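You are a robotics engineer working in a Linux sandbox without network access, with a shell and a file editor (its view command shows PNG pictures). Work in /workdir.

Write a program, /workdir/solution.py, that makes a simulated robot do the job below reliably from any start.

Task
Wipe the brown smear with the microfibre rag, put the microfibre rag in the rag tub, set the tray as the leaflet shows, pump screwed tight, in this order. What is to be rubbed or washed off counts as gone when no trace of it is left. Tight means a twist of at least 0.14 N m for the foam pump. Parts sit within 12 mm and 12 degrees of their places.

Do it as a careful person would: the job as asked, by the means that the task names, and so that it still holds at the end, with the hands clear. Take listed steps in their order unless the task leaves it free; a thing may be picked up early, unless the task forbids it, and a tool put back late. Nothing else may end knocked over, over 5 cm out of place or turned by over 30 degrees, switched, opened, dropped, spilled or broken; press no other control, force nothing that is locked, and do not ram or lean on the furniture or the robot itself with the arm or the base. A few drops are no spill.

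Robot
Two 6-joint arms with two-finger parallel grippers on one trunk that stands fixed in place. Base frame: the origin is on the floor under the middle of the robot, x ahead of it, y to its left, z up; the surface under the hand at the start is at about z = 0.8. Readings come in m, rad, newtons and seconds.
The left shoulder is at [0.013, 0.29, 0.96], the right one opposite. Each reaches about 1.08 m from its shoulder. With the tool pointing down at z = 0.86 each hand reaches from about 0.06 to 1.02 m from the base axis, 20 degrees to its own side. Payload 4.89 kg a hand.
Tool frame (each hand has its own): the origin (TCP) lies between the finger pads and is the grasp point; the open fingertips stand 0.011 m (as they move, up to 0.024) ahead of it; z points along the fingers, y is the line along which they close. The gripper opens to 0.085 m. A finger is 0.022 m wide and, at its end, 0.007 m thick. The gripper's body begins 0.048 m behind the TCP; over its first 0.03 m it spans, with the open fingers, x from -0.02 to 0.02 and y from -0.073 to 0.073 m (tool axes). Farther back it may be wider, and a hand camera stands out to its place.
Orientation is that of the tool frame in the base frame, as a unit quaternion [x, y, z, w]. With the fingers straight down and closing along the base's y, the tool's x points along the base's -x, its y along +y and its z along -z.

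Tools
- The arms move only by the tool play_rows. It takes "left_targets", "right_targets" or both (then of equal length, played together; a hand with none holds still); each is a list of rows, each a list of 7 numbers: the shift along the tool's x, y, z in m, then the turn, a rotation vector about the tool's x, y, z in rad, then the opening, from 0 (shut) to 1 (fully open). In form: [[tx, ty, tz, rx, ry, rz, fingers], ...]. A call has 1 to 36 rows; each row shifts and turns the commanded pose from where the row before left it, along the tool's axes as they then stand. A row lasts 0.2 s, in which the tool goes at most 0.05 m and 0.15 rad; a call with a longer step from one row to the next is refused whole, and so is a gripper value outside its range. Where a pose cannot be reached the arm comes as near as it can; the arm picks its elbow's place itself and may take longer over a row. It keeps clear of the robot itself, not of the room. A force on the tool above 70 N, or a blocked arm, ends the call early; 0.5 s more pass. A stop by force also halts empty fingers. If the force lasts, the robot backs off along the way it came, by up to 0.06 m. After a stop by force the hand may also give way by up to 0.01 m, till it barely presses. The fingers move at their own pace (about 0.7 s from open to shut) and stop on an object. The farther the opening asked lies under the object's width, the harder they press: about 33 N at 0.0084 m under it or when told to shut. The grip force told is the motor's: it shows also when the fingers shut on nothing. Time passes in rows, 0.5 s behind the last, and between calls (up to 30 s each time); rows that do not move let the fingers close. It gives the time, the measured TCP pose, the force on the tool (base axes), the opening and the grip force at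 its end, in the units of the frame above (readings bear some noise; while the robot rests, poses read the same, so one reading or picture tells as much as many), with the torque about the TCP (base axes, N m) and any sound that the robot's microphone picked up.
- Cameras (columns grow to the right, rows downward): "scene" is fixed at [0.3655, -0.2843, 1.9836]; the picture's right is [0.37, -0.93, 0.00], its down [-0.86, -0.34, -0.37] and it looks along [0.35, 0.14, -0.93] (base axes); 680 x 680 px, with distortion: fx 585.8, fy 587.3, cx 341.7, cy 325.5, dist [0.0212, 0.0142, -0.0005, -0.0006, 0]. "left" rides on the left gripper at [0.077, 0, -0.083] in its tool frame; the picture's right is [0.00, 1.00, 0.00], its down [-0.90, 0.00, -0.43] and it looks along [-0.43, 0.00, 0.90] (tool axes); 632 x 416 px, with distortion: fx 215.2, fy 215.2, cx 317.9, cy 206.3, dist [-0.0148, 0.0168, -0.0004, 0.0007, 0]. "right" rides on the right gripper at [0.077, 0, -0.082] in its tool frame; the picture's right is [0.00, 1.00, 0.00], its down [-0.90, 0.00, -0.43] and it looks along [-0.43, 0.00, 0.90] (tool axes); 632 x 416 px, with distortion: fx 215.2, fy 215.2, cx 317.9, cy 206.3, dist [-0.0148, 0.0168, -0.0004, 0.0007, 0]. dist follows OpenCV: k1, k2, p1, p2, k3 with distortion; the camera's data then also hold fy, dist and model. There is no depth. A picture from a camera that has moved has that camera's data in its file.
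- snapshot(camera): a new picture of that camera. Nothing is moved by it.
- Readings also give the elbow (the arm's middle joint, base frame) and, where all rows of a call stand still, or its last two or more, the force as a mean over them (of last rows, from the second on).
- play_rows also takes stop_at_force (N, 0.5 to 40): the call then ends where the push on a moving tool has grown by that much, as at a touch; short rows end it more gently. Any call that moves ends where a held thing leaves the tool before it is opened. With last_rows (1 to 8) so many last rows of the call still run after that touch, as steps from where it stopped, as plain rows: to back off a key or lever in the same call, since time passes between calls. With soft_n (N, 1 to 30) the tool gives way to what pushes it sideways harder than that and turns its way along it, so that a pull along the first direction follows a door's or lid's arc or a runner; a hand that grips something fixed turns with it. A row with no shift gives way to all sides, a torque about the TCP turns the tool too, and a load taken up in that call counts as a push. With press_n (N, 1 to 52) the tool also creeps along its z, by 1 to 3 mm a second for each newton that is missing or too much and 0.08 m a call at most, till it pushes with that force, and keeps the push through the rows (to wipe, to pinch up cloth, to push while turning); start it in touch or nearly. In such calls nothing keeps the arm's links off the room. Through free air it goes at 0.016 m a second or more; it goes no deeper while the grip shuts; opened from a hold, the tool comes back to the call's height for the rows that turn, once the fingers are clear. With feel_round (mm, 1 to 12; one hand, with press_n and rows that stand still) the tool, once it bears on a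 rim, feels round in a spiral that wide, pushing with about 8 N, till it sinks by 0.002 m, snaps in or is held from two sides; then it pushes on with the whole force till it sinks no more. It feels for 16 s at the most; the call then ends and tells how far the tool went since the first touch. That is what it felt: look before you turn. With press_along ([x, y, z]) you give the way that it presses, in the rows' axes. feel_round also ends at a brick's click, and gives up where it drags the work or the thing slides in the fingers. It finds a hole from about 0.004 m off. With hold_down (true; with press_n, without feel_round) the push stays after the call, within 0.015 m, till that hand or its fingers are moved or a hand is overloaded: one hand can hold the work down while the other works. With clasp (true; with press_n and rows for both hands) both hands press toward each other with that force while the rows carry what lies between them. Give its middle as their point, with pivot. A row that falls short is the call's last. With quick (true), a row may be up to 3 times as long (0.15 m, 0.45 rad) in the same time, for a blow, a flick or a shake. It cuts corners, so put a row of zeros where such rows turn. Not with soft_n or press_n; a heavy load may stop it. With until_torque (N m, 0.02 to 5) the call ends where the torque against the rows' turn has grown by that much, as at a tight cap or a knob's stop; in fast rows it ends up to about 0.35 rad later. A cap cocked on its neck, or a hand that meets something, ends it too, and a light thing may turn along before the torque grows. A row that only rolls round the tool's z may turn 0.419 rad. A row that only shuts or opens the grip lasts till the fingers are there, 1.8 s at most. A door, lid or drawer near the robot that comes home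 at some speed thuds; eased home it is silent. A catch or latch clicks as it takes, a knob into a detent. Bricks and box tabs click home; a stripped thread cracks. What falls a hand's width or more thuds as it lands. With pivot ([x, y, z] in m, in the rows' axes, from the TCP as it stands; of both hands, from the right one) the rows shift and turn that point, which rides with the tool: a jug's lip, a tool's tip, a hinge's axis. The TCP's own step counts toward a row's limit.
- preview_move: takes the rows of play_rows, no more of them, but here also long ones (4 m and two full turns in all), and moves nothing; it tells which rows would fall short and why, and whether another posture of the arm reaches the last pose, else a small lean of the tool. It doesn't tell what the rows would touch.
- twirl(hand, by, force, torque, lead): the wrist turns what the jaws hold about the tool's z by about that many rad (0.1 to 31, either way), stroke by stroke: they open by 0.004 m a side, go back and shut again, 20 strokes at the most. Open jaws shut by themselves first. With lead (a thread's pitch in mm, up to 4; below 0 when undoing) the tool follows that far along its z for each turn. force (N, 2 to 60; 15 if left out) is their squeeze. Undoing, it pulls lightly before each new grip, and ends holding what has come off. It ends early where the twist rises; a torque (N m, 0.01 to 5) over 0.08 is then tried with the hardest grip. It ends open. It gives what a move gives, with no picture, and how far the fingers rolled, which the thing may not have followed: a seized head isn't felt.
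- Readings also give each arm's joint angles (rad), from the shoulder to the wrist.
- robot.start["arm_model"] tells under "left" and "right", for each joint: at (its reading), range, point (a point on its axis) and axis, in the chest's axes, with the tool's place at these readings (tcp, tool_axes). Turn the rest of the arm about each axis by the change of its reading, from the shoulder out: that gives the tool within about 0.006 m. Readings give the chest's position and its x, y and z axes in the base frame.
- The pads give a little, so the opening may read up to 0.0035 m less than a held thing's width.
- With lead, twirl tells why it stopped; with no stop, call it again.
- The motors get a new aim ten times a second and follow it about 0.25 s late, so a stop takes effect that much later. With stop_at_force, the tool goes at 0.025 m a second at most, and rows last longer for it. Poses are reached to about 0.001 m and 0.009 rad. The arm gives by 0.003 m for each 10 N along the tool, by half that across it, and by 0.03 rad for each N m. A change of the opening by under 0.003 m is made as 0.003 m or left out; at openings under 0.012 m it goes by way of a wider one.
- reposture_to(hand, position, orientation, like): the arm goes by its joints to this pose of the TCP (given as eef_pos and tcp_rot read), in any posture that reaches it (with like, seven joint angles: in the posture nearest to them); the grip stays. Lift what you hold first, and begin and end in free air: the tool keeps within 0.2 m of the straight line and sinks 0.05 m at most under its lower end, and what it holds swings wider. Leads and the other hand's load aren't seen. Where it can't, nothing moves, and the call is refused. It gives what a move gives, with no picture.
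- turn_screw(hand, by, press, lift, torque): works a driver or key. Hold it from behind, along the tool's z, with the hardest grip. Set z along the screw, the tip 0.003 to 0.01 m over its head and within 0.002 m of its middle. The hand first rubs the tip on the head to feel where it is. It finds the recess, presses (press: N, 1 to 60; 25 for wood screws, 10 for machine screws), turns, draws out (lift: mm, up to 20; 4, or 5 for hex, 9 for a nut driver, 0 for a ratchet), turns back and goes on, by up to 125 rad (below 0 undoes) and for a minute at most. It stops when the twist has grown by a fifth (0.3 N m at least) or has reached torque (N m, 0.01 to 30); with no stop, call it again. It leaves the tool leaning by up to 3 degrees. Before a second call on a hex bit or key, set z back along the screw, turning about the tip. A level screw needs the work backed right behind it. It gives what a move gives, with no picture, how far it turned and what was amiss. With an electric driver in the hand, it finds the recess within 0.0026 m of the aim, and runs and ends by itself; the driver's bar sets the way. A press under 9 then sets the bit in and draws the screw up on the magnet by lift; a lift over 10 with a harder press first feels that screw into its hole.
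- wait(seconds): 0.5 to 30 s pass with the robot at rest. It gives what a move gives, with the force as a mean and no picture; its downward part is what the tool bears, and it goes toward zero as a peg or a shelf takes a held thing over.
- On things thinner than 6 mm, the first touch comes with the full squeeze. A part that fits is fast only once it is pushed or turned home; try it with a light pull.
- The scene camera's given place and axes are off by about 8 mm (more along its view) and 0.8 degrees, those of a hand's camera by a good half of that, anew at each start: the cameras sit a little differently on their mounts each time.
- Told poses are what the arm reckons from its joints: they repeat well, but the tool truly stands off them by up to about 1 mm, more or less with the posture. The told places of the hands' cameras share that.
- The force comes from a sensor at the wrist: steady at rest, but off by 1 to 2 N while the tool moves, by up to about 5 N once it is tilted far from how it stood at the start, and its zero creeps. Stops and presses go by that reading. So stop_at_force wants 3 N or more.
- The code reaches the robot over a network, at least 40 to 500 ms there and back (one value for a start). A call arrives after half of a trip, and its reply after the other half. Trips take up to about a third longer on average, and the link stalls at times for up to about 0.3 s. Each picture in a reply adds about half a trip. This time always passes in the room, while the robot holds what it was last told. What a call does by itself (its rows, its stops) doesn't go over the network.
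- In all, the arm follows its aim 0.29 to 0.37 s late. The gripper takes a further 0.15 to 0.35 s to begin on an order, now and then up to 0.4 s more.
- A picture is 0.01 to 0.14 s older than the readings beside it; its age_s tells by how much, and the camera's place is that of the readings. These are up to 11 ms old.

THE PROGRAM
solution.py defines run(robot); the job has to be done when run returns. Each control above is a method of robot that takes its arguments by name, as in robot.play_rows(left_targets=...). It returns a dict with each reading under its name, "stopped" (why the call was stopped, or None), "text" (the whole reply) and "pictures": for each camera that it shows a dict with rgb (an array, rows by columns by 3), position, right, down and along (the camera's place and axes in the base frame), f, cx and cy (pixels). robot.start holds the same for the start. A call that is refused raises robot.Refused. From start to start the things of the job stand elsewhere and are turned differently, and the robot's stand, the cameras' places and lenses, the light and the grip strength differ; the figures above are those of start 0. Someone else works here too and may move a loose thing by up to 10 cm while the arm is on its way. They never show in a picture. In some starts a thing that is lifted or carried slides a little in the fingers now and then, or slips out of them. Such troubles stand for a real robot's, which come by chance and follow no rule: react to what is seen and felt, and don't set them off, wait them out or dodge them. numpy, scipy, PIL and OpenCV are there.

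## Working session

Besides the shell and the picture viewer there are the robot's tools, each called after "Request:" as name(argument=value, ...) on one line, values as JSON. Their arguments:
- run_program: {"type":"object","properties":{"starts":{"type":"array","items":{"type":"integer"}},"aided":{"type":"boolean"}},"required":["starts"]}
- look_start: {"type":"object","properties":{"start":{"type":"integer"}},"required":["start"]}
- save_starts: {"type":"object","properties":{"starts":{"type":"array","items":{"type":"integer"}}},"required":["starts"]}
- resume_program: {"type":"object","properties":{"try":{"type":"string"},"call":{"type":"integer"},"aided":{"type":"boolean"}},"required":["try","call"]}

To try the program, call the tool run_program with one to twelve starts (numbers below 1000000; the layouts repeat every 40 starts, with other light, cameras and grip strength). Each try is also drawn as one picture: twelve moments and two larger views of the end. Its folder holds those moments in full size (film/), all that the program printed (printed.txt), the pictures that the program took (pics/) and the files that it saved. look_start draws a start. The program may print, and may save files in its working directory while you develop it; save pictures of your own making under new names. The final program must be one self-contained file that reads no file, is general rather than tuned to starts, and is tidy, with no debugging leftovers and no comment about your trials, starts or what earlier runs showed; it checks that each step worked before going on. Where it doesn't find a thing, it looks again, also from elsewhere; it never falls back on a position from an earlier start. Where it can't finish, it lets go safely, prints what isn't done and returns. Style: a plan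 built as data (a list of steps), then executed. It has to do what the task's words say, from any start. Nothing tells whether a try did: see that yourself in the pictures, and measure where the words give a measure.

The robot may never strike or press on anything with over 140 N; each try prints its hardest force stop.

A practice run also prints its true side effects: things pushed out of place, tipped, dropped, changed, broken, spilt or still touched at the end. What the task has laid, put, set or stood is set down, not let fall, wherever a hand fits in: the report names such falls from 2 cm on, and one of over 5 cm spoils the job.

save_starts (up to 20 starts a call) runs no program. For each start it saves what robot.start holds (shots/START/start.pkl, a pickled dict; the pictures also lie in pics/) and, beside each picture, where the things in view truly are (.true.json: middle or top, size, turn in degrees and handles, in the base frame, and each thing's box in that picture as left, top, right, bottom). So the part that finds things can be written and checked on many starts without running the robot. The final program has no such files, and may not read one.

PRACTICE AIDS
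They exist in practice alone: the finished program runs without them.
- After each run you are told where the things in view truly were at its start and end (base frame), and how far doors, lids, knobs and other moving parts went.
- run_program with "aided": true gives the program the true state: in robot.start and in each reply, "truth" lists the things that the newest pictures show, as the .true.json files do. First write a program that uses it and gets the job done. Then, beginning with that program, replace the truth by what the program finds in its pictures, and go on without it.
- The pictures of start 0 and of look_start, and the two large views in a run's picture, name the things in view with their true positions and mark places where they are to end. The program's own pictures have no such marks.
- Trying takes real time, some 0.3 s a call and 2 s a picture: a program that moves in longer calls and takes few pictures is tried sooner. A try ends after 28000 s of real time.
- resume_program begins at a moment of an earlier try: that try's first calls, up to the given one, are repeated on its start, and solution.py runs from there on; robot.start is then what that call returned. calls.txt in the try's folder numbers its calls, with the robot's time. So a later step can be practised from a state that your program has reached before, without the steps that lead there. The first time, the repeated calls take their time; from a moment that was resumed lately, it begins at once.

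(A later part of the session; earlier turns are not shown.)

```bash
cd /workdir && cat src/e_arms.py src/f_scene.py
```

```text
# ------------------------------------------------------------------ arms

SIDE = {"left": 1.0, "right": -1.0}
UPPER_ARM, FOREARM, WRIST_ASIDE, WRIST_AHEAD, HAND_LENGTH = 0.425, 0.392, 0.134, 0.1, 0.2421
FULL_OPENING, ROLL_LIMIT = 0.085, 3.0
ROW_SHIFT, ROW_TURN, MOST_ROWS = 0.045, 0.14, 36
DOWN = spin("y", np.pi)

# Balls that fill the hand: x, y, z, radius, and the share of a fingertip's place that they add.
FINGER_BALLS = np.array(
    [(x, .004, z, .0045, 1) for x in (-.0068, 0, .0068) for z in (-.0042, -.012, -.02)]
    + [(x * side, y, z, r, share) for side in (-1, 1) for x, y, z, r, share in (
        (.004, .008, -.03, .008, 1), (.004, .016, -.048, .014, 1), (.012, .01, -.058, .009, .5),
        (.004, .041, -.061, .014, .5))]
    + [(0, .027, -.069, .022, 0), (0, .053, -.069, .022, 0)])
BODY_BALLS = np.array([(0, 0, -.069, .022), (.082, 0, -.094, .027), (.05, 0, -.11, .022), (0, 0, -.1, .043),
                       (0, 0, -.145, .043), (0, 0, -.19, .043), (0, 0, -HAND_LENGTH, .058)])
ARM_RADII = np.repeat([0.062, 0.055, 0.055, 0.05], [4, 7, 2, 1])
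BALL_RADII = np.concatenate([FINGER_BALLS[:, 3], FINGER_BALLS[:, 3], BODY_BALLS[:, 3], ARM_RADII])
IN_OWN_PICTURE = slice(2 * len(FINGER_BALLS) + 1)


def other(hand):
    return HANDS[1 - HANDS.index(hand)]


def fingertip(width):
    """How far ahead of the TCP the fingers end at this opening."""
    return np.sqrt(0.0575 ** 2 - (width / 2 - 0.0057) ** 2) - 0.033


def hand_balls(width):
    """The centres of the hand's balls in the tool's frame."""
    tip = np.stack(np.broadcast_arrays(0.0, width / 2, fingertip(width)), -1)
    finger = FINGER_BALLS[:, :3] + FINGER_BALLS[:, 4:] * tip[..., None, :]
    body = np.broadcast_to(BODY_BALLS[:, :3], finger.shape[:-2] + (len(BODY_BALLS), 3))
    return np.concatenate([finger, finger * [1, -1, 1], body], -2)


class Posture:
    """How an arm stands, elbow up, for each of a batch of tool poses.

    `ease` is below 0 where the arm cannot take the pose, and 1 where it is far from all limits.
    """

    def __init__(self, hand, tools):
        self.side, self.tools = SIDE[hand], tools
        self.shoulder = np.array([0.06, 0.42 * self.side, 0.96])
        self.wrist = tools[..., :3, 3] - HAND_LENGTH * tools[..., :3, 2]
        flat = norm((self.wrist - self.shoulder)[..., :2]).clip(0.15)
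        pan = heading(self.wrist - self.shoulder) + self.side * np.arcsin(WRIST_ASIDE / flat)
        self.ahead = np.stack([np.cos(pan), np.sin(pan), 0 * pan], -1)
        self.aside = np.cross(UP, self.ahead)
        sideways = np.einsum("...i,...ij->...j", self.aside, tools[..., :3, :3])
        self.pitch = np.arctan2(-np.sum(self.ahead * tools[..., :3, 2], -1), -tools[..., 2, 2])
        self.roll = np.arctan2(sideways[..., 0], sideways[..., 1])
        self.out = np.sqrt(flat ** 2 - WRIST_ASIDE ** 2) - WRIST_AHEAD * np.cos(self.pitch)
        self.rise = self.wrist[..., 2] - self.shoulder[2] + WRIST_AHEAD * np.sin(self.pitch)
        self.span = np.hypot(self.out, self.rise)
        self.ease = np.minimum.reduce([
            (0.811 - self.span) / 0.03, (flat - 0.25) / 0.05, (ROLL_LIMIT - np.abs(self.roll)) / 0.3,
            (0.95 - np.abs(sideways[..., 2])) / 0.1, (1.5 - np.abs(self.pitch)) / 0.2,
            (1.4 - np.abs(pan)) / 0.2, (self.wrist[..., 0] - 0.22) / 0.05]).clip(max=1)

    def balls(self, width):
        """The centres of the balls that fill the hand and the arm."""
        cosine = (self.span ** 2 + UPPER_ARM ** 2 - FOREARM ** 2) / (2 * UPPER_ARM * self.span)
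        slope = (np.arctan2(self.rise, self.out) + np.arccos(cosine.clip(-1, 1)))[..., None]
        elbow = self.shoulder + UPPER_ARM * (np.cos(slope) * self.ahead + np.sin(slope) * UP)
        end = self.shoulder + self.out[..., None] * self.ahead + self.rise[..., None] * UP
        inward = -self.side * WRIST_ASIDE * self.aside
        arm = ([self.shoulder + inward + (elbow - self.shoulder) * k / 4 for k in range(1, 5)]
               + [elbow + (end - elbow) * k / 6 for k in range(7)]
               + [end + inward / 2, end + inward, (end + inward + self.wrist) / 2])
        return np.concatenate([apply(self.tools, hand_balls(width)), np.stack(arm, -2)], -2)


def paced(way, pace=ROW_SHIFT):
    """Poses along a way, one row apart, from its first to its last."""
    cost = np.r_[0, np.cumsum(np.maximum(norm(np.diff(way[:, :3, 3], axis=0)) / pace,
                                         norm(turn_of(inverse(way[:-1]) @ way[1:])) / ROW_TURN) + 1e-6)]
    places = np.interp(np.linspace(0, cost[-1], int(cost[-1]) + 2), cost, np.arange(len(way)))
    legs = places.astype(int).clip(max=len(way) - 2)
    return np.array([between(way[k], way[k + 1], [place - k])[0] for k, place in zip(legs, places)])


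class Arms:
    """The robot's controls, in terms of poses, with its latest readings."""

    def __init__(self, robot):
        self.robot, self.readings = robot, dict(robot.start)
        self.opening = {hand: min(self.width(hand), FULL_OPENING) for hand in HANDS}
        self.cameras = {}

    def tool(self, hand):
        return pose(self.readings[hand + "_eef_pos"], Rotation.from_quat(self.readings[hand + "_tcp_rot"]).as_rotvec())

    def width(self, hand):
        return self.readings[hand + "_width"]

    def torque(self, hand):
        return np.array(self.readings[hand + "_ft_torque"])

    def balls(self, hand):
        return Posture(hand, self.tool(hand)).balls(np.clip(self.width(hand), 0, FULL_OPENING))

    def follow(self, hand, poses, **options):
        """Play the rows that lead from each pose to the next. Gives why they were stopped, or None."""
        steps = inverse(poses[:-1]) @ poses[1:]
        rows = np.c_[steps[:, :3, 3], turn_of(steps), np.full(len(steps), self.opening[hand] / FULL_OPENING)]
        for k in range(0, len(rows), MOST_ROWS):
            self.readings.update(self.robot.play_rows(**{hand + "_targets": rows[k:k + MOST_ROWS].tolist()}, **options))
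            if self.readings["stopped"]:
                return self.readings["stopped"]
        return None

    def go(self, hand, *targets, pace=ROW_SHIFT, **options):
        """Move in straight lines through the target poses."""
        ends = [self.tool(hand), *targets]
        legs = [paced(np.array(pair), pace)[1:] for pair in zip(ends, targets)]
        return self.follow(hand, np.concatenate([ends[:1], *legs]), **options)

    def set_fingers(self, hand, width, rows=1, **options):
        self.opening[hand] = float(np.clip(width, 0.0, FULL_OPENING))
        return self.follow(hand, np.array([np.eye(4)] * (rows + 1)), **options)

    def view(self, hand):
        """Take a picture, in which what the robot hides counts as unseen."""
        self.readings.update(self.robot.snapshot(camera=hand))
        picture, tool = self.readings["pictures"][hand], self.tool(hand)
        if hand not in self.cameras:
            self.cameras[hand] = Camera(picture, tool)
        return View(self.cameras[hand], picture, tool, np.vstack([
            np.c_[self.balls(hand), BALL_RADII][IN_OWN_PICTURE],
            np.c_[self.balls(other(hand)), BALL_RADII + 0.005]]))


# ------------------------------------------------------------------ the scene

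FAR = 0.04
DOUBTFUL, CONVINCING = 0.0, 0.3
HEAD = 0.152 * UP
GRID_STEP = 0.003
GRID = np.stack([*np.meshgrid(np.arange(0.15, 1.4, GRID_STEP), np.arange(-1.05, 0.85, GRID_STEP), indexing="ij")], -1)


class Thing:
    """A thing of the job: where it is believed to be, and what is known of its label.

    It is `lost` when a picture has shown that it is no longer there.
    """

    def __init__(self, name, kind):
        self.name, self.kind, self.model = name, kind, MODELS[kind]
        self.pose, self.lost = None, True
        self.views, self.riders = [], []
        self.votes = np.zeros(len(ROUND))

    def __str__(self):
        return "the " + self.name

    @property
    def middle(self):
        return self.model.middle(self.pose)

    @property
    def upright(self):
        return lean(self.pose) < 0.01

    def move_to(self, where):
        """Believe the thing, with all that rides on it, to have been moved to a new pose."""
        for rider in self.riders:
            rider.move_to(where @ inverse(self.pose) @ rider.pose)
        self.pose, self.lost, self.views = where, False, []

    def find_front(self, evidence):
        """Add what the views show of the label or nozzle to what was seen before, and turn the pose to it."""
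        for entry in evidence:
            votes = (label_votes if self.model.label else nozzle_votes)(entry, self.pose)
            self.votes = self.votes + votes * (0.2 / norm(entry.view.eye - self.middle)) ** 2
        turn = front_of(self.votes)[0] - np.pi
        self.pose, self.votes = self.pose @ spin("z", turn), np.roll(self.votes, -round(turn / ROUND[1]))


class Scene:
    """All that is known of the counter and the things on it."""

    def __init__(self, kinds):
        self.things = {name: Thing(name, kind) for name, kind in kinds.items()}
        self.low, self.high = np.array([0.2, -1.0]), np.array([1.2, 0.5])

    def __getitem__(self, name):
        return self.things[name]

    def known(self, but=()):
        return [thing for thing in self.things.values() if thing.pose is not None and thing not in but]

    def on_counter(self, points, inset=0.0):
        x, y = points[..., 0], points[..., 1]
        return (x > self.low[0] + inset) & (x < self.high[0] - inset) & (y > self.low[1] + inset) & (y < self.high[1] - inset)

    def gaps(self, centres, radii, but=()):
        """For each set of balls, how far it stays from the counter, the walls and each thing."""
        found = [centres[..., 2] - COUNTER, self.high[0] - centres[..., 0], self.high[1] - centres[..., 1]]
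        found = [(gap - radii).min(-1) for gap in found]
        for thing in self.known(but):
            gap = np.broadcast_to(radii + FAR, centres.shape[:-1]).copy()
            near = norm(centres - thing.middle) < thing.model.reach + gap
            local = apply(inverse(thing.pose), centres[near])
            gap[near] = np.min([part.distance(local) for part in thing.model.solids], axis=0)
            found.append((gap - radii).min(-1))
        return np.stack(found, -1).clip(max=FAR)

    def level_at(self, point):
        """The height of the counter or the tray's floor under a point."""
        tray = self["tray"].pose
        return COUNTER + TRAY_FLOOR * (tray is not None and 0.01 < norm(point - tray[:3, 3]) < 0.16)

    def plan_view(self, views, picture, level=COUNTER, but=None):
        """The mean over the views of `picture(view)` at the grid's points, where it is seen."""
        points = np.concatenate([GRID, np.full(GRID.shape[:2] + (1,), level)], -1)
        screens = [] if but is None else [(part, thing.pose) for thing in self.known(but) for part in thing.model.solids]
        total, weight = 0.0, 1e-3
        for view in views:
            pixels = view.project(points)
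            seen = sampled((~(view.unseen | covered(view, screens, 3))).astype(np.float32), pixels) > 0.99
            seen = seen / norm(points - view.eye) ** 3
            total, weight = total + seen * sampled(picture(view), pixels), weight + seen
        return total / weight, weight > 0.1

    def patch_of(self, views, paints, level, but):
        """The grid's points in the largest patch that has these paints."""
        chance = self.plan_view(views, lambda view: view.chance(paints), level, but)[0]
        inside = (chance > 0.4) & self.on_counter(GRID, 0.02)
        inside = cv2.morphologyEx(inside.astype(np.uint8), cv2.MORPH_OPEN, np.ones((3, 3)))
        count, patches = cv2.connectedComponents(cv2.dilate(inside, np.ones((5, 5))))
        sizes = np.bincount(patches[inside > 0], minlength=count + 1)
        return GRID[(patches == sizes.argmax()) & (inside > 0)]

    def measure_counter(self, views):
        """Find the counter's four edges; walls stand at the far one and the left one."""
        rises = np.zeros((2,) + GRID.shape[:2])
        for view in views:
            light, seen = self.plan_view([view], lambda view: np.ascontiguousarray(view.tone[..., 2]))
            seen = cv2.erode(seen.astype(np.uint8), np.ones((5, 5)))
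            rises += seen * np.clip(np.gradient(blurred(light, 1.0)), -0.04, 0.04)
        for axis, places, splits in ((0, GRID[:, 0, 0], (0.5, 1.0)), (1, GRID[0, :, 1], (-0.6, 0.45))):
            rise = rises[axis].sum(1 - axis)
            self.low[axis] = places[np.argmax(rise * (places < splits[0]))]
            self.high[axis] = places[np.argmin(rise * (places > splits[1]))]

    def agreement(self, thing, view):
        """How well a view bears out the believed pose, and how much of the thing it would show."""
        pixel = view.project(thing.middle)
        if norm(thing.middle - view.eye) > 0.55 or np.any((pixel < 0) | (pixel > view.camera.shape[::-1])):
            return 0.0, 0.0
        return np.ravel(scores(self.evidence(thing, [view]), thing.pose[None]))

    def review(self, view, but=()):
        """Check the things against a new view, and follow those that were moved."""
        for thing in self.known(but):
            score, sight = self.agreement(thing, view)
            if sight > 0.4 and score < DOUBTFUL:
                thing.lost = True
                where, score = self.search(thing, [view], within=0.14)
                if score > CONVINCING:
                    print(f"{thing} is not where it was, but {norm(where[:3, 3] - thing.pose[:3, 3]):.3f} m away")
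                    self.adopt(thing, where, [view])
            elif sight > 0.4:
                thing.lost, thing.views = False, thing.views[-2:] + [view] * (thing.name == "pump")

    def adopt(self, thing, where, views):
        """Take a thing to be where a search has found it."""
        thing.move_to(where)
        thing.votes = np.zeros(len(ROUND))
        self.refit(thing, views)

    def evidence(self, thing, views, anywhere=False):
        """The views' evidence of a thing, less what other things would hide of it there, or anywhere."""
        def hides(part, where, eye):
            middle = (where @ part.middle)[:3, 3]
            return anywhere or (norm(middle - eye) < norm(thing.middle - eye)
                                and apply(where, part.corners)[:, 2].max() > thing.middle[2])

        parts = [(part, rival.pose) for rival in self.known([thing, self["tray"]]) if not rival.lost
                 for part in rival.model.solids]
        found = []
        for view in views:
            masked = covered(view, [entry for entry in parts if hides(*entry, view.eye)])
            if anywhere:
                masked |= ~self.on_counter(view.on_level(view.camera.pixels, COUNTER))
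            found.append(Evidence(view, thing.model, masked, 0.3 * anywhere))
        return found

    def plausible(self, thing, poses):
        """Whether the thing would be on the counter in these poses, and not inside another."""
        middles = thing.model.middle(poses)
        if thing.name == "leaflet":
            return self.on_counter(middles) & (poses[:, 0, 0] > 0.85) & (poses[:, 0, 3] > self["tray"].middle[0])
        return self.on_counter(middles) & (self.gaps(middles[:, None], 0.005, [thing, self["tray"]]).min(-1) > 0)

    def search(self, thing, views, within=np.inf, tumbled=False):
        """Look for a thing in the views, within a distance of where it was. Gives its pose and score."""
        model, evidence = thing.model, self.evidence(thing, views, anywhere=True)
        tumbled |= thing.name == "pump"

        def allowed(poses):
            near = thing.pose is None or norm((model.middle(poses) - thing.middle)[:, :2]) < within
            return self.plausible(thing, poses) & near

        rests = model.rests if tumbled else model.rests[:1]
        poses = np.concatenate([proposals(entry, rests, COUNTER, 3000 // len(views)) for entry in evidence])
        poses = poses[allowed(poses)]
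        if not len(poses):
            return None, -1.0
        size = 0.004 + 0.08 * model.reach
        where = climb(evidence, poses[::1 + len(poses) // 800], freedom([size, size, 0], [0, 0, 0.3]), allowed)
        where = model.grounded(where, self.level_at(model.middle(where) * [1, 1, 0] + (COUNTER + 0.01) * UP))
        if thing.name == "pump":
            head = where[:3, :3] @ HEAD + where[:3, 3]
            heads = head + np.multiply.outer(np.linspace(-0.03, 0.1, 14), views[-1].eye - head)[:, None]
            turns = Rotation.random(150, rng=RANDOM).as_rotvec()
            poses = np.concatenate([[where], (pose(heads, turns) @ pose(-HEAD)).reshape(-1, 4, 4)])
            where = climb(evidence, poses, freedom(0.005, 0.2), lambda p: model.lowest(p) > COUNTER - 0.004, 9)
        return where, scores(evidence, where[None])[0][0]

    def refit(self, thing, views):
        """Sharpen a thing's pose. All but the pump only slide and turn on what they rest on."""
        model, evidence = thing.model, self.evidence(thing, views)
        if thing.name == "pump":
            motions = freedom(0.004, [0.1, 0.1, 0], thing.pose[:3, :3])
        else:
            turns = model.symmetry > 0 and not model.label or not thing.upright
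            motions = freedom([0.004, 0.004, 0], [0, 0, 0.15 * turns])
        thing.pose = fitted(evidence, thing.pose, motions, (10, 7, 5, 3, 2, 2) if model.reach > 0.1 else (5, 3, 2, 2))
        if model.label or thing.name == "pump":
            thing.find_front(evidence)

    def fit_in_hand(self, thing, view):
        """Follow a held thing's sliding and turning between the pads."""
        evidence, axes = [Evidence(view, thing.model)], view.tool[:3, :3]
        slid = climb(evidence, thing.pose[None].repeat(6, 0), freedom([0.005, 0, 0.005], [0, 0.15, 0], axes))
        before, after = scores(evidence, np.array([thing.pose, slid]))[0]
        where = fitted(evidence, slid if after > before + 0.1 else thing.pose,
                       freedom([0.003, 0.0004, 0.003], [0.005, 0.06, 0.005], axes), (8, 5, 3, 2, 2))
        thing.move_to(where)
        if thing.model.label or thing.name == "pump":
            thing.find_front(evidence)
        return scores(evidence, where[None])[0][0]
```

```bash
cd /workdir && cat src/g_planning.py dev.py dev2.py t9.py
```

```text
# ------------------------------------------------------------------ planning

STAND_OFF, LIFT, FINGER_ROOM = 0.085, 0.04, 0.0045
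ANY_SIDE = np.radians(np.arange(0, 360, 15))
ENDS, SIDES = np.radians([0, 180]), np.radians([90, 270])


class Setback(Exception):
    """Something went wrong that another try may mend."""


class Grasps:
    """The ways to grip a kind of thing, as tool poses in its frame.

    Each grip gives its width, the turns about z that it allows, the height of the fingers'
    lowest corner, how far they reach past the thing's axis, and a cost.
    """

    def __init__(self, kind, squeeze, *grips):
        self.squeeze, found = squeeze, []
        for width, turns, low, bite, cost in grips:
            turn, tilt = (a.ravel() for a in np.meshgrid(turns, np.radians(np.arange(-110, 111, 10))))
            height = low + bite * np.abs(np.cos(tilt)) + 0.011 * np.abs(np.sin(tilt))
            poses = shift(z=height) @ spin("z", turn) @ spin("y", tilt) @ DOWN @ shift(z=bite - fingertip(width))
            balls = apply(poses[:, None] @ shift(z=-np.linspace(0, 0.06, 7)), hand_balls(width + 2 * FINGER_ROOM))
            gaps = np.min([part.distance(balls.reshape(-1, 3)) for part in MODELS[kind].solids], axis=0)
            poses = poses[(gaps.reshape(balls.shape[:-1]) - BALL_RADII[:balls.shape[2]]).min((1, 2)) > 0.002]
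            found.append((poses, np.full(len(poses), width), np.full(len(poses), cost)))
        self.poses, self.widths, self.costs = (np.concatenate(column) for column in zip(*found))


GRASPS = {
    "bottle": Grasps("bottle", .012, (.054, ANY_SIDE, .064, .01, 0), (.054, ANY_SIDE, .04, .012, .1)),
    "pump": Grasps("pump", .012, (.0366, ANY_SIDE, .09, .009, 0), (.022, ANY_SIDE, .132, .006, 3)),
    "dish": Grasps("dish", .007, (.055, SIDES, .0035, .004, 0), (.078, ENDS, .0035, .004, .2)),
    "soap": Grasps("soap", .007, (.0376, SIDES, .012, .003, 0), (.0596, ENDS, .012, .003, .1)),
    "glass": Grasps("glass", .005, (.05, ANY_SIDE, .05, .012, 0)),
    "cover": Grasps("cover", .004, (.058, ANY_SIDE, .0035, .004, 0)),
    "block": Grasps("block", .009, (.042, SIDES, .005, .006, 0)),
    **dict.fromkeys(("orange", "blue", "pink"), Grasps(
        "pink", .009, (.027, ANY_SIDE, .042, .012, 0), (.027, ANY_SIDE, .04, .005, .3)))}

Transfer = namedtuple("Transfer", "cost hand grasp width goal")
NO_TRANSFER = Transfer(np.inf, None, None, None, None)


def strain(hand, *tools):
    """The cost of how near to its limits the arm comes in the given batches of poses."""
    ease = np.min([Posture(hand, batch).ease for batch in np.broadcast_arrays(*tools)], axis=0)
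    return np.where(ease > 0, 1.5 * (1 - ease) ** 2, np.inf)


def station_strain(hand, tools, rise):
    """The cost of gripping or letting go in these poses, of standing off from them and of rising."""
    slant = lean(tools @ DOWN)
    return (strain(hand, tools, tools @ shift(z=-STAND_OFF), shift(z=rise) @ tools)
            + np.where(slant < 1.45, slant ** 2, np.inf) + 0.4 * (-tools[..., 2, 0]).clip(0))


def crowding(gaps, room=0.015):
    """The cost of gaps to obstacles (the last axis) that are less than `room`."""
    return np.where(gaps.min(-1) > 0.001, np.sum((1 - gaps / room).clip(0) ** 2, -1), np.inf)


class Planner:
    """Chooses grasps, resting places, viewpoints and ways that keep clear of the scene."""

    def __init__(self, scene, arms):
        self.scene, self.arms = scene, arms

    def gaps(self, hand, tools, width, but=()):
        return self.scene.gaps(Posture(hand, tools).balls(width), 1.1 * BALL_RADII - 0.0007, but)

    def station_crowding(self, hand, tools, widths, rise, but):
        opened = tools[:, None] @ shift(z=-np.array([0, 0.02, 0.05, STAND_OFF]))
        shut = shift(z=[0, rise / 2, rise]) @ tools[:, None]
        widths = np.minimum(widths[:, None] + np.repeat([2 * FINGER_ROOM, 0], [4, 3]), FULL_OPENING)
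        return 2 * crowding(self.gaps(hand, np.concatenate([opened, shut], 1), widths, but).min(1))

    def transfer(self, thing, start, goals, rise=LIFT):
        """The cheapest way to take a thing from one pose to any of the goals in a single grasp."""
        grasps, best = GRASPS[thing.kind], NO_TRANSFER
        for hand in HANDS:
            picks = start @ grasps.poses
            first = grasps.costs + station_strain(hand, picks, LIFT)
            usable = np.flatnonzero(first < best.cost)
            places = goals[:, None] @ grasps.poses[usable]
            costs = first[usable] + station_strain(hand, places, rise)
            costs += 0.05 * np.abs(Posture(hand, places).roll - Posture(hand, picks[usable]).roll)
            live = costs.min(0) < best.cost
            if not live.any():
                continue
            costs[:, live] += self.station_crowding(hand, picks[usable[live]], grasps.widths[usable[live]], LIFT, [thing])
            order = np.argsort(costs.ravel())
            for chunk in np.split(order, range(150, 1501, 150))[:-1]:
                goal, k = np.unravel_index(chunk[costs.ravel()[chunk] < best.cost], costs.shape)
                if len(k):
                    widths = grasps.widths[usable[k]]
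                    totals = costs[goal, k] + self.station_crowding(
                        hand, places[goal, k], widths, rise, [thing, *thing.riders])
                    n = totals.argmin()
                    if totals[n] < best.cost:
                        best = Transfer(totals[n], hand, grasps.poses[usable[k[n]]], widths[n], goals[goal[n]])
        return best

    def free_spots(self, thing, towards, shun=np.zeros((0, 2))):
        """Two roomy points of the counter near a given one, well away from the points `shun`."""
        spots = GRID[::8, ::8].reshape(-1, 2)
        spots = spots[self.scene.on_counter(spots, thing.model.reach + 0.02) & (spots[:, 0] > 0.36)]
        reach = thing.model.reach if thing.kind == "pump" or not thing.upright else 0.03
        room = np.min([self.scene.gaps(np.c_[spots, np.full(len(spots), COUNTER + 0.02)][:, None], reach + extra,
                                       [thing])[:, 1:] + extra for extra in (0.04,)], axis=0).min(-1)
        costs = norm(spots - towards[:2]) + 8 * (0.07 - room).clip(0) + (room < 0.015) * 9.0
        costs += 9.0 * (norm(spots[:, None] - shun[::10]) < 0.14).any(-1)
        first = spots[costs.argmin()]
        return first, spots[np.argmin(costs + (norm(spots - first) < 0.12))]

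    def resting_poses(self, thing, spot, turns):
        rests = thing.model.rests[1:] if thing.kind == "pump" else thing.model.rests[:1 if thing.upright else None]
        poses = (spin("z", np.linspace(0, 2 * np.pi, turns, endpoint=False))[:, None] @ rests).reshape(-1, 4, 4)
        return pose((np.r_[spot, 0] - thing.model.middle(poses)) * [1, 1, 0] + COUNTER * UP) @ poses

    def relay(self, thing, goals, rise):
        """The cheapest transfer to a resting place from which the goals can be reached, costed with that."""
        best = NO_TRANSFER
        for spot in self.free_spots(thing, (thing.middle + 2 * goals[0, :3, 3]) / 3 * [0.7, 1, 1]):
            for rest in self.resting_poses(thing, spot, 8 // thing.model.symmetry if thing.model.symmetry else 1):
                first = self.transfer(thing, thing.pose, rest[None])
                if first.cost < best.cost:
                    cost = first.cost + self.transfer(thing, rest, goals, rise).cost
                    best = first._replace(cost=cost) if cost < best.cost else best
        return best

    def opening(self, hand, thing, tool, width):
        """The widest opening, up to a roomy one, with which the fingers come to a grasp well clear of things."""
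        widths = np.minimum(width + 2 * np.linspace(0.013, FINGER_ROOM, 5), FULL_OPENING)
        tools = np.broadcast_to(tool @ shift(z=-np.array([0, 0.02, 0.05])), (5, 3, 4, 4))
        costs = crowding(self.gaps(hand, tools, widths[:, None], [thing]).min(1), 0.01)
        return widths[np.argmin(costs + np.linspace(0, 0.2, 5))]

    def viewpoint(self, hands, target, sides, pitch, distance, but=()):
        """A hand and a tool pose whose camera sees a point from about one of the given sides and this pitch."""
        side, slope, far, flip = (a.ravel() for a in np.meshgrid(
            ANY_SIDE, pitch + np.array([-0.17, 0, 0.17]), distance + np.array([0, 0.06, 0.12]), ENDS))
        eyes = pose(target) @ spin("z", side) @ spin("y", slope) @ shift(z=far) @ DOWN @ spin("z", flip)
        tools = eyes @ spin("y", 0.22) @ shift(-0.077, 0, 0.083)
        sight = target + (eyes[:, None, :3, 3] - target) * np.linspace(0.05, 0.6, 12)[:, None]
        costs = (np.abs(wrap(side[:, None] - sides)).min(1) ** 2 + 4 * (slope - pitch) ** 2 + 4 * (far - distance)
                 + 2.0 * (self.scene.gaps(sight, 0.004, but)[:, 3:].min(-1) < 0))
        options = []
        for hand in hands:
            here = self.arms.tool(hand)
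            totals = (costs + strain(hand, tools) + crowding(self.gaps(hand, tools, FULL_OPENING) - 0.012, 0.025)
                      + 0.15 * np.abs(Posture(hand, tools).roll - Posture(hand, here).roll)
                      + norm(tools[:, :3, 3] - here[:3, 3]))
            options.append((totals.min(), hand, tools[totals.argmin()]))
        cost, hand, tool = min(options, key=lambda option: option[0])
        if np.isinf(cost):
            raise Setback("no camera can be brought there")
        return hand, tool

    def ways(self, hand, start, end, count):
        """Random ways that rise, cross in a bow while the tool turns, and sink."""
        low = min(start[2, 3], end[2, 3])
        height = low + np.where(np.arange(count) < 16, 0.02 * np.arange(count), RANDOM.uniform(0, 0.3, count))
        wild = np.arange(count)[:, None] >= 16
        share = np.linspace(0, 1, 25)
        places = start[:3, 3] + share[:, None] * (end - start)[:3, 3] + np.zeros((count, 1, 3))
        places[..., :2] += (4 * share * (1 - share))[:, None] * (wild * RANDOM.normal(size=(count, 2)) * 0.09)[:, None]
        places[..., 2] = height[:, None].clip(start[2, 3]) * (1 - share) + height[:, None].clip(end[2, 3]) * share
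        *_, z, w = Rotation.from_matrix((end @ inverse(start))[:3, :3]).as_quat()
        unrolled = Posture(hand, start).roll - Posture(hand, end).roll
        yaw = unrolled + wrap(2 * np.arctan2(z, w) - unrolled)
        progress = share ** np.exp(wild * RANDOM.normal(size=(count, 1)) * 0.3)
        rest = turn_of(inverse(start) @ spin("z", -yaw) @ end)
        crossing = spin("z", progress * yaw) @ start @ pose(turn=progress[..., None] * rest)
        crossing[..., :3, 3] = places
        legs = np.linspace(0, 1, 4, endpoint=False)[:, None, None]
        return np.concatenate([start + legs * (crossing[:, :1] - start), crossing,
                               end + legs[::-1] * (crossing[:, -1:] - end)], 1)

    def route(self, hand, end, load=np.zeros((0, 4)), but=()):
        """Poses, one row apart, that take the tool and its load (balls in its frame) clear of all to a pose."""
        start, width = self.arms.tool(hand), max(self.arms.opening[hand], min(self.arms.width(hand), FULL_OPENING))
        radii = np.r_[BALL_RADII, load[:, 3]]
        for count in (50, 200, 200):
            ways = self.ways(hand, start, end, count)
            posture = Posture(hand, ways)
            balls = np.concatenate([posture.balls(width), apply(ways, load[:, :3])], -2)
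            gaps = self.scene.gaps(balls, radii, but)
            big = BALL_RADII > 0.02
            apart = cdist(balls[:, :, :len(big)][:, :, big].reshape(-1, 3), self.arms.balls(other(hand))[big])
            apart = (apart - BALL_RADII[big]).min(-1).reshape(count, -1, big.sum()) - BALL_RADII[big]
            gaps = np.concatenate([gaps, apart.min(-1, keepdims=True) / 2], -1)
            least = np.minimum(gaps[:, :1], gaps[:, -1:]).clip(max=0.012) - 0.003
            free = ((gaps > least).all((1, 2)) & (posture.ease > posture.ease[0, 0].clip(max=0) - 0.1).all(1)
                    & (np.abs(np.diff(posture.roll)) < 1.5).all(1))
            lengths = norm(np.diff(ways[..., :3, 3], axis=1)) + 0.1 * np.abs(np.diff(posture.roll))
            heights = ways[:, 1:, 2, 3] - COUNTER
            burden = (1 + 60 * np.sum((1 - gaps[:, 1:] / 0.033).clip(0) ** 2, -1) + (1 - posture.ease[:, 1:]) ** 2
                      + (20 * (heights - heights.min()) if len(load) else 40 * (0.14 - heights).clip(0)))
            costs = np.where(free, np.sum(lengths * burden, 1), np.inf)
            if free.any():
                way = ways[costs.argmin()]
                legs = [paced(leg, pace)[1:] for leg, pace in ((way[:5], 0.022), (way[4:-4], ROW_SHIFT), (way[-5:], 0.022))
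                        if not np.allclose(leg[0], leg[-1], atol=1e-4)]
                return np.concatenate([way[:1], *legs])
        raise Setback(f"no free way for the {hand} hand")
"""load src/*.py into one namespace + truth helpers"""
import glob,pickle,sys,os,types,numpy as np
def source(upto='z',root='/workdir/src'): return ''.join(open(f).read() for f in sorted(glob.glob(root+'/*.py')) if os.path.basename(f)[0]<=upto)
def core(upto='z'):
    m=types.ModuleType('core'); sys.modules['core']=m
    for f in sorted(glob.glob('/workdir/src/*.py')):
        if os.path.basename(f)[0]<=upto: exec(compile(open(f).read(),f,'exec'),m.__dict__)
    return m
KIND={'guest tray':'tray','tub':'tub','foam wash bottle':'bottle','miniature block':'block','body lotion miniature':'orange','mouth rinse miniature':'blue','face gel miniature':'pink','tooth glass':'glass','glass cover':'cover','china dish':'dish','guest soap':'soap','foam pump':'pump'}
def true_pose(C,t):
    k=KIND[t['name']]; yaw=np.radians(t['yaw'])
    if k=='tub': return C.shift(t['top'][0],t['top'][1],t['top'][2]-.004)@C.spin('z',yaw+np.pi/2)
    m=C.MODELS[k]
    if k=='pump':
        tl=np.radians(t['tilt'])
        if t['tilt']<30: R=C.spin('z',yaw-np.pi/2)
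        elif t['tilt']<86: R=C.spin('z',yaw-np.pi/2)@C.spin('y',tl)
        else: R=C.spin('z',yaw)@C.spin('x',tl)
        return C.pose(t['centre'])@R@C.shift(-.008,0,-.0825)@C.spin('z',np.pi)
    return C.pose(t['centre'])@C.spin('z',yaw+np.pi/2)@C.shift(z=-t['size'][2]/2)
def true_things(C,s):
    import truth
    out=[]
    for n,ts in truth.things(s%40).items():
        if n in KIND:
            for t in ts: out.append((KIND[n],true_pose(C,t)))
    return out
np.set_printoptions(precision=4,suppress=True,linewidth=170)
def toolpose(C,st,h): return C.pose(st[h+'_eef_pos'],C.Rotation.from_quat(st[h+'_tcp_rot']).as_rotvec())
def views(C,d,names,cams=None):
    from util import ld
    cams={} if cams is None else cams; out=[]
    for n in names:
        e=ld(f'{d}/{n}.pkl'); st=e['st']
        h=min(('left','right'),key=lambda h:np.linalg.norm(np.array(st[h+'_eef_pos'])-e['cam']['position']))
        T=toolpose(C,st,h)
        if h not in cams: cams[h]=C.Camera(e['cam'],T)
        v=C.View(cams[h],e['cam'],T); v.hand=h; v.truth=e.get('truth'); v.width=st[h+'_width']; v.name=n; out.append(v)
    return out,cams
SHOW=dict(counter=(215,205,170),smear=(150,100,0),glass=(0,255,255),murk=(0,150,200),rag=(110,140,90),purple=(150,0,200),brown=(70,45,30),white=(255,255,255),card=(230,200,255),steel=(130,130,140),black=(20,20,20),yellow=(255,230,0),label=(200,220,80),green=(0,130,0),leaf=(120,255,0),mint=(100,255,180),tube=(190,255,190),teal=(0,90,90),blue=(0,60,255),pink=(255,60,160),orange=(255,130,0),wood=(170,80,40),hole=(90,0,0))
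def classmap(v): return np.clip(sum(v.chances[k][...,None]/255.*np.array(c) for k,c in SHOW.items()),0,255).astype(np.uint8)
import dev,pickle,time,sys,truth; from util import *
C=dev.core(); S=(0,2,3,5,12,17,21,22,27,29,32,39)
KINDS={'tray':'tray','leaflet':'leaflet','tub':'tub','stand':'stand','bottle':'bottle','block':'block','dish':'dish','soap':'soap','pump':'pump','orange':'orange','blue':'blue','pink':'pink','g1':'glass','g2':'glass','c1':'cover','c2':'cover'}
class Rb: pass
def survey(s,names='L0 R0 L1 L2 R1 R2 L3 L4 R3 R4'.split()):
    out=[]; cams={}
    for n in names:
        e=ld(f'runs/013_start{s}/{n}.pkl'); h='left' if n[0]=='L' else 'right'; r=Rb(); r.start=e['st']; r.snapshot=lambda camera:dict(pictures={camera:e['cam']})
        A=C.Arms(r); A.cameras=cams; v=A.view(h); v.name=n; out.append(v)
    return out
def over(v,placed,k=2,reach=3):
    im=cv2.resize(np.clip(v.colour**.7*170,0,255).astype(np.uint8),None,fx=k,fy=k,interpolation=cv2.INTER_CUBIC)
    for m,W in placed:
        P,g,gap,tr=C.edge_gaps(v,m,W,reach,~v.unseen)
        for a,b,t in zip(v.project(P),gap,tr): cv2.circle(im,tuple(((a+.5)*k-.5).round().clip(-9,9999).astype(int)),1,(0,0,255) if t<.2 else (0,255,0) if abs(b)<.5 else (255,0,0),-1)
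    return im
def diff(t,tt):
    k=[k for k,m in C.MODELS.items() if m is t.model][0]; m=t.model; ts=[T for j,T in tt if j==k]; c=t.middle
    if not ts: return f'{c[0]:.3f},{c[1]:.3f},{np.degrees(C.heading(t.pose[:3,0])):.0f}'
    T=min(ts,key=lambda T:C.norm(m.middle(T)-c)); d=(c-m.middle(T))*1000
    return f'{d[0]:.1f},{d[1]:.1f}'+(f',{d[2]:.1f}' if abs(d[2])>1.2 else '')+(f',{np.degrees(m.error(t.pose,T)[1]):.0f}d' if m.symmetry else '')
def zoom(v,placed,P,size,out=250,cls=False):
    uv=v.project(np.array(P)); h=size*v.camera.focal[0]/max((np.array(P)-v.eye)@v.pose[:3,2],.02)/2; k=out/(2*h)
    M=np.array([[1/k,0,uv[0]-h],[0,1/k,uv[1]-h]])
    src=dev.classmap(v) if cls else np.clip(v.colour**.7*170,0,255).astype(np.uint8)
    im=cv2.warpAffine(src,M,(out,out),flags=cv2.INTER_CUBIC|cv2.WARP_INVERSE_MAP)
    for m,W,*col in placed:
        for part,pts,n in C.outline(v,m,W):
            for a in (v.project(C.apply(W,pts))-uv+h)*k: cv2.circle(im,tuple(a.round().clip(-9,9999).astype(int)),1,col[0] if col else (255,0,0),-1)
    return np.ascontiguousarray(im[::-1,::-1])
from dev2 import *
ims=[]; SHOW=sys.argv[2].split(',') if len(sys.argv)>2 else KINDS
for s in (eval(sys.argv[1]) if len(sys.argv)>1 else S):
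    vs=survey(s); sc=C.Scene(KINDS); tt=dev.true_things(C,s); t0=time.time()
    tray=sc['tray']; tray.move_to(sc.search(tray,vs[:6])[0]); sc.refit(tray,vs[:6]); tray.pose=C.marks_aligned(vs[6:],tray.pose); a=diff(tray,tt)
    tray.pose=C.calibrate(vs,tray.pose); t1=time.time(); sc.measure_counter(vs[:6]); sm=np.array(truth.things(s)['brown smear'][0]['centre'][:2])
    line=[]; t2=time.time()
    for t in list(sc.things.values())[1:]:
        W,score=sc.search(t,vs)
        if W is None: line.append(t.name+' none'); continue
        t.move_to(W); sc.refit(t,vs); (t.name in SHOW) and line.append(f'{t.name} {diff(t,tt)} ({score:.2f}'+(f' ±{np.degrees(C.front_of(t.votes)[1]):.0f}' if t.model.label else '')+')')
    print(s,np.diff([t0,t1,t2,time.time()]).round(1),'|'.join(line),flush=True)
    if len(ims)<4: ims+=[over(v,[(t.model,t.pose) for t in sc.known()])[:620] for v in vs if v.name in('R2',)]
save('v/a.png',grid(ims,1))
```

```bash
cd /workdir && cat base.py truth.py util.py kin.py; cat solution.py; ls runs; cat shots/0/*scene*.true.json | head -80
```

```text
import numpy as np, cv2, pickle, os, time
from scipy.spatial.transform import Rotation as Rot
DOWN=np.diag([-1.,1,-1])
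def rz(a): return Rot.from_rotvec([0,0,a]).as_matrix()
def ry(a): return Rot.from_rotvec([0,a,0]).as_matrix()
def rx(a): return Rot.from_rotvec([a,0,0]).as_matrix()
def tool(yaw=0,tilt=0,roll=0):
    return rz(np.radians(yaw))@ry(-np.radians(tilt))@DOWN@rz(np.radians(roll))
class R:
    def __init__(s,robot):
        s.r=robot; s.st=dict(robot.start); s.n=0
        s.open={h:min(1,s.st[h+'_width']/0.085) for h in('left','right')}
    def upd(s,o):
        s.st.update(o); return o
    def pose(s,h): return np.array(s.st[h+'_eef_pos']),Rot.from_quat(s.st[h+'_tcp_rot']).as_matrix()
    def rows(s,h,ways,step=0.04,ang=0.13):
        p,Rm=s.pose(h); rows=[]
        for (q,Q) in ways:
            q=np.array(q,float); Q=Rm if Q is None else Q
            rv=Rot.from_matrix(Rm.T@Q).as_rotvec()
            n=max(1,int(np.ceil(max(np.linalg.norm(q-p)/step,np.linalg.norm(rv)/ang))))
            for i in range(n):
                Ri=Rm@Rot.from_rotvec(rv*i/n).as_matrix()
                rows.append([*(Ri.T@(q-p)/n),*(rv/n),s.open[h]])
            p,Rm=q,Q
        return [[float(x) for x in r] for r in rows]
    def go(s,h,p,Q=None,step=0.04,ang=0.13,**kw):
        return s.path(h,[(p,Q)],step,ang,**kw)
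    def path(s,h,ways,step=0.04,ang=0.13,**kw):
        rows=s.rows(h,ways,step,ang)
        for i in range(0,len(rows),36):
            o=s.upd(s.r.play_rows(**{h+'_targets':rows[i:i+36]},**kw))
            if o['stopped']: print('stopped',o['stopped']); break
        return o
    def grip(s,h,w,**kw):
        s.open[h]=float(np.clip(w/0.085,0,1))
        return s.upd(s.r.play_rows(**{h+'_targets':[[0,0,0,0,0,0,s.open[h]]]},**kw))
    def snap(s,cam,name=None):
        o=s.upd(s.r.snapshot(camera=cam)); c=o['pictures'][cam]
        if name:
            pickle.dump(dict(cam=dict(c),truth=o.get('truth'),st={k:v for k,v in s.st.items() if k not in('pictures',)}),open(name+'.pkl','wb'))
        return c
    def say(s,h,tag=''):
        st=s.st; print(tag,'t',st['time'],h,st[h+'_eef_pos'],'F',st[h+'_contact_force'],'T',st[h+'_ft_torque'],'w',st[h+'_width'],st[h+'_grasp_force'])
def look_from(campos,yaw,pitch):
    """tool pose with the camera at campos looking pitch degrees from straight down"""
    Q=tool(yaw,pitch-25.5)
    return np.array(campos)-Q@np.array([0.077,0,-0.083]),Q
import sys; sys.path.insert(0,'/workdir')
from kin import ik,fk
def jgo(r,h,p,Q,**kw):
    q0=ik(h,*r.pose(h)); q1=ik(h,np.array(p,float),Q)
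    n=int(np.ceil(max(np.linalg.norm(np.array(p)-r.pose(h)[0])/0.03,np.abs(q1-q0).max()/0.1)))+1
    return r.path(h,[fk(h,q0+(q1-q0)*(i+1)/n) for i in range(n)],0.049,0.149,**kw)
def tr(r,name,k=0): return [t for t in r.st['truth'] if t['name']==name][k]
def tail(o): print('   ',o['stopped'],[l for l in o['text'].split('\n') if not l.startswith(('left_','right_','chest','time','truth','left joints','right joints'))])
np.set_printoptions(precision=4,suppress=True,linewidth=160)
import json,pickle,numpy as np
def things(s):
    out={}
    seen=[]
    for c in ('scene','right','left'):
        d=json.load(open(f'shots/{s}/pics/000_{c}.true.json'))
        for t in d['things']:
            key=(t['name'],tuple(t.get('centre',t.get('top'))))
            if key in seen: continue
            seen.append(key); out.setdefault(t['name'],[]).append(t)
    return out
import numpy as np, cv2, pickle
def load(s): return pickle.load(open(f'/workdir/shots/{s}/start.pkl','rb'))
def project(cam,P):
    P=np.asarray(P,float); d=P-np.asarray(cam['position'])
    z=d@np.asarray(cam['along']); x=d@np.asarray(cam['right'])/z; y=d@np.asarray(cam['down'])/z
    k1,k2,p1,p2,k3=cam.get('dist',[0]*5); r2=x*x+y*y
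    g=1+k1*r2+k2*r2*r2+k3*r2**3
    xd=x*g+2*p1*x*y+p2*(r2+2*x*x); yd=y*g+p1*(r2+2*y*y)+2*p2*x*y
    return np.stack([cam['f']*xd+cam['cx'],cam.get('fy',cam['f'])*yd+cam['cy']],-1)
def ortho(cam,x0,x1,y0,y1,z,res):
    xs=np.arange(x1,x0,-res); ys=np.arange(y1,y0,-res)
    X,Y=np.meshgrid(xs,ys,indexing='ij')
    uv=project(cam,np.stack([X,Y,np.full_like(X,z)],-1)).astype(np.float32)
    return cv2.remap(cam['rgb'],uv[...,0],uv[...,1],cv2.INTER_CUBIC)
def save(fn,rgb): cv2.imwrite(fn,np.ascontiguousarray(rgb[...,::-1]))
def grid(ims,n):
    h=max(i.shape[0] for i in ims); w=max(i.shape[1] for i in ims)
    ims=[cv2.copyMakeBorder(i,0,h-i.shape[0],0,w-i.shape[1],cv2.BORDER_CONSTANT) for i in ims]
    while len(ims)%n: ims.append(np.zeros_like(ims[0]))
    return np.vstack([np.hstack(ims[i:i+n]) for i in range(0,len(ims),n)])
def ld(fn): return pickle.load(open(fn,'rb'))
def ray(cam,uv):
    K=np.array([[cam['f'],0,cam['cx']],[0,cam.get('fy',cam['f']),cam['cy']],[0,0,1.]])
    n=cv2.undistortPoints(np.array(uv,float).reshape(-1,1,2),K,np.array(cam['dist'],float)).reshape(-1,2)
    d=n[:,:1]*cam['right']+n[:,1:]*cam['down']+cam['along']
    return (d/np.linalg.norm(d,axis=1,keepdims=True)).squeeze()
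def onz(cam,uv,z):
    d=ray(cam,uv); return cam['position']+d*((z-cam['position'][2])/d[...,2])[...,None]
def tri(obs):
    A=np.zeros((3,3)); b=np.zeros(3)
    for c,uv in obs:
        d=ray(c,uv); M=np.eye(3)-np.outer(d,d); A+=M; b+=M@c['position']
    return np.linalg.solve(A,b)
def bright(im):
    return np.clip(im*(230/np.percentile(im,99)),0,255).astype(np.uint8)
import numpy as np
from scipy.spatial.transform import Rotation as Rot
DOWN=np.diag([-1.,1,-1]); UP=np.array([0,0,1.])
def rz(a): return Rot.from_rotvec([0,0,a]).as_matrix()
def ry(a): return Rot.from_rotvec([0,a,0]).as_matrix()
def rx(a): return Rot.from_rotvec([a,0,0]).as_matrix()
SIDE={'left':-1,'right':1}
def ik(h,p,R):
    s=SIDE[h]; w=p-0.2421*R[:,2]-np.array([0.06,-s*0.42,0.96]); rr=np.hypot(w[0],w[1])
    if rr<0.2: return None
    a=np.arctan2(w[1],w[0])-s*np.arcsin(0.134/rr)
    M=rz(-a)@R@DOWN
    phi=np.arcsin(-M[1,2]); psi=np.arctan2(M[0,2],M[2,2]); rho=-np.arctan2(M[1,0],M[1,1])
    x=np.sqrt(rr*rr-0.134**2)-0.1*np.cos(psi); z=w[2]+0.1*np.sin(psi)
    c=(x*x+z*z-0.425**2-0.392**2)/(2*0.425*0.392)
    if c>0.995: return None
    q3=np.arccos(c); q2=np.arctan2(x,z)-np.arctan2(0.392*np.sin(q3),0.425+0.392*c)
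    return np.array([a,q2,q3,psi,phi,rho])
def fk(h,q):
    s=SIDE[h]; a,q2,q3,psi,phi,rho=q
    R=rz(a)@ry(psi)@rx(phi)@DOWN@rz(rho)
    w=np.array([0.425*np.sin(q2)+0.392*np.sin(q2+q3)+0.1*np.cos(psi),s*0.134,0.425*np.cos(q2)+0.392*np.cos(q2+q3)-0.1*np.sin(psi)])
    return np.array([0.06,-s*0.42,0.96])+rz(a)@w+0.2421*R[:,2],R
import numpy as np, cv2, pickle, os, time
from scipy.spatial.transform import Rotation as Rot
DOWN=np.diag([-1.,1,-1])
def rz(a): return Rot.from_rotvec([0,0,a]).as_matrix()
def ry(a): return Rot.from_rotvec([0,a,0]).as_matrix()
def rx(a): return Rot.from_rotvec([a,0,0]).as_matrix()
def tool(yaw=0,tilt=0,roll=0):
    return rz(np.radians(yaw))@ry(-np.radians(tilt))@DOWN@rz(np.radians(roll))
class R:
    def __init__(s,robot):
        s.r=robot; s.st=dict(robot.start); s.n=0
        s.open={h:min(1,s.st[h+'_width']/0.085) for h in('left','right')}
    def upd(s,o):
        s.st.update(o); return o
    def pose(s,h): return np.array(s.st[h+'_eef_pos']),Rot.from_quat(s.st[h+'_tcp_rot']).as_matrix()
    def rows(s,h,ways,step=0.04,ang=0.13):
        p,Rm=s.pose(h); rows=[]
        for (q,Q) in ways:
            q=np.array(q,float); Q=Rm if Q is None else Q
            rv=Rot.from_matrix(Rm.T@Q).as_rotvec()
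            n=max(1,int(np.ceil(max(np.linalg.norm(q-p)/step,np.linalg.norm(rv)/ang))))
            for i in range(n):
                Ri=Rm@Rot.from_rotvec(rv*i/n).as_matrix()
                rows.append([*(Ri.T@(q-p)/n),*(rv/n),s.open[h]])
            p,Rm=q,Q
        return [[float(x) for x in r] for r in rows]
    def go(s,h,p,Q=None,step=0.04,ang=0.13,**kw):
        return s.path(h,[(p,Q)],step,ang,**kw)
    def path(s,h,ways,step=0.04,ang=0.13,**kw):
        rows=s.rows(h,ways,step,ang)
        for i in range(0,len(rows),36):
            o=s.upd(s.r.play_rows(**{h+'_targets':rows[i:i+36]},**kw))
            if o['stopped']: print('stopped',o['stopped']); break
        return o
    def grip(s,h,w,**kw):
        s.open[h]=float(np.clip(w/0.085,0,1))
        return s.upd(s.r.play_rows(**{h+'_targets':[[0,0,0,0,0,0,s.open[h]]]},**kw))
    def snap(s,cam,name=None):
        o=s.upd(s.r.snapshot(camera=cam)); c=o['pictures'][cam]
        if name:
            pickle.dump(dict(cam=dict(c),truth=o.get('truth'),st={k:v for k,v in s.st.items() if k not in('pictures',)}),open(name+'.pkl','wb'))
        return c
    def say(s,h,tag=''):
        st=s.st; print(tag,'t',st['time'],h,st[h+'_eef_pos'],'F',st[h+'_contact_force'],'T',st[h+'_ft_torque'],'w',st[h+'_width'],st[h+'_grasp_force'])
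def look_from(campos,yaw,pitch):
    """tool pose with the camera at campos looking pitch degrees from straight down"""
    Q=tool(yaw,pitch-25.5)
    return np.array(campos)-Q@np.array([0.077,0,-0.083]),Q
import sys; sys.path.insert(0,'/workdir')
from kin import ik,fk
def jgo(r,h,p,Q,**kw):
    q0=ik(h,*r.pose(h)); q1=ik(h,np.array(p,float),Q)
    n=int(np.ceil(max(np.linalg.norm(np.array(p)-r.pose(h)[0])/0.03,np.abs(q1-q0).max()/0.1)))+1
    return r.path(h,[fk(h,q0+(q1-q0)*(i+1)/n) for i in range(n)],0.049,0.149,**kw)
def tr(r,name,k=0): return [t for t in r.st['truth'] if t['name']==name][k]
def tail(o): print('   ',o['stopped'],[l for l in o['text'].split('\n') if not l.startswith(('left_','right_','chest','time','truth','left joints','right joints'))])
np.set_printoptions(precision=4,suppress=True,linewidth=160)
def run(robot):
    r=R(robot); t0=time.time(); L='left'; H='right'
    tray=np.array(tr(r,'guest tray')['centre'])
    def aim(yaw,pitch,d):
        Q=tool(yaw,pitch-25.5); v=Q@np.array([-0.43,0,0.9])+0.3*Q@np.array([0.9,0,0.43]); v/=np.linalg.norm(v)
        return look_from(tray-d*v,yaw,pitch)
    jgo(r,L,*look_from([0.42,0.25,1.22],0,18)); r.snap(L,'L0')
    for i,v in enumerate([look_from([0.45,-0.45,1.22],0,18),look_from([0.70,-0.58,1.2],0,40),look_from([0.68,-0.22,1.2],-10,38),aim(-70,25,0.32),aim(80,35,0.32)]):
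        jgo(r,H,*v); r.snap(H,f'R{i}')
    jgo(r,H,[0.45,-0.5,1.15],tool())
    for i,v in enumerate([look_from([0.68,0.27,1.2],5,40),look_from([0.66,0.02,1.2],10,38),aim(70,25,0.32),aim(-80,35,0.32)]):
        jgo(r,L,*v); r.snap(L,f'L{i+1}')
    print(round(time.time()-t0),round(t0)%100000)
003_start0
004_start0
005_start0
006_start0
007_start0
008_start0
009_start0
010_start0
011_start0
012_start0
013_start0
013_start12
013_start17
013_start2
013_start21
013_start22
013_start27
013_start29
013_start3
013_start32
013_start39
013_start5cat: 'shots/0/*scene*.true.json': No such file or directory
```

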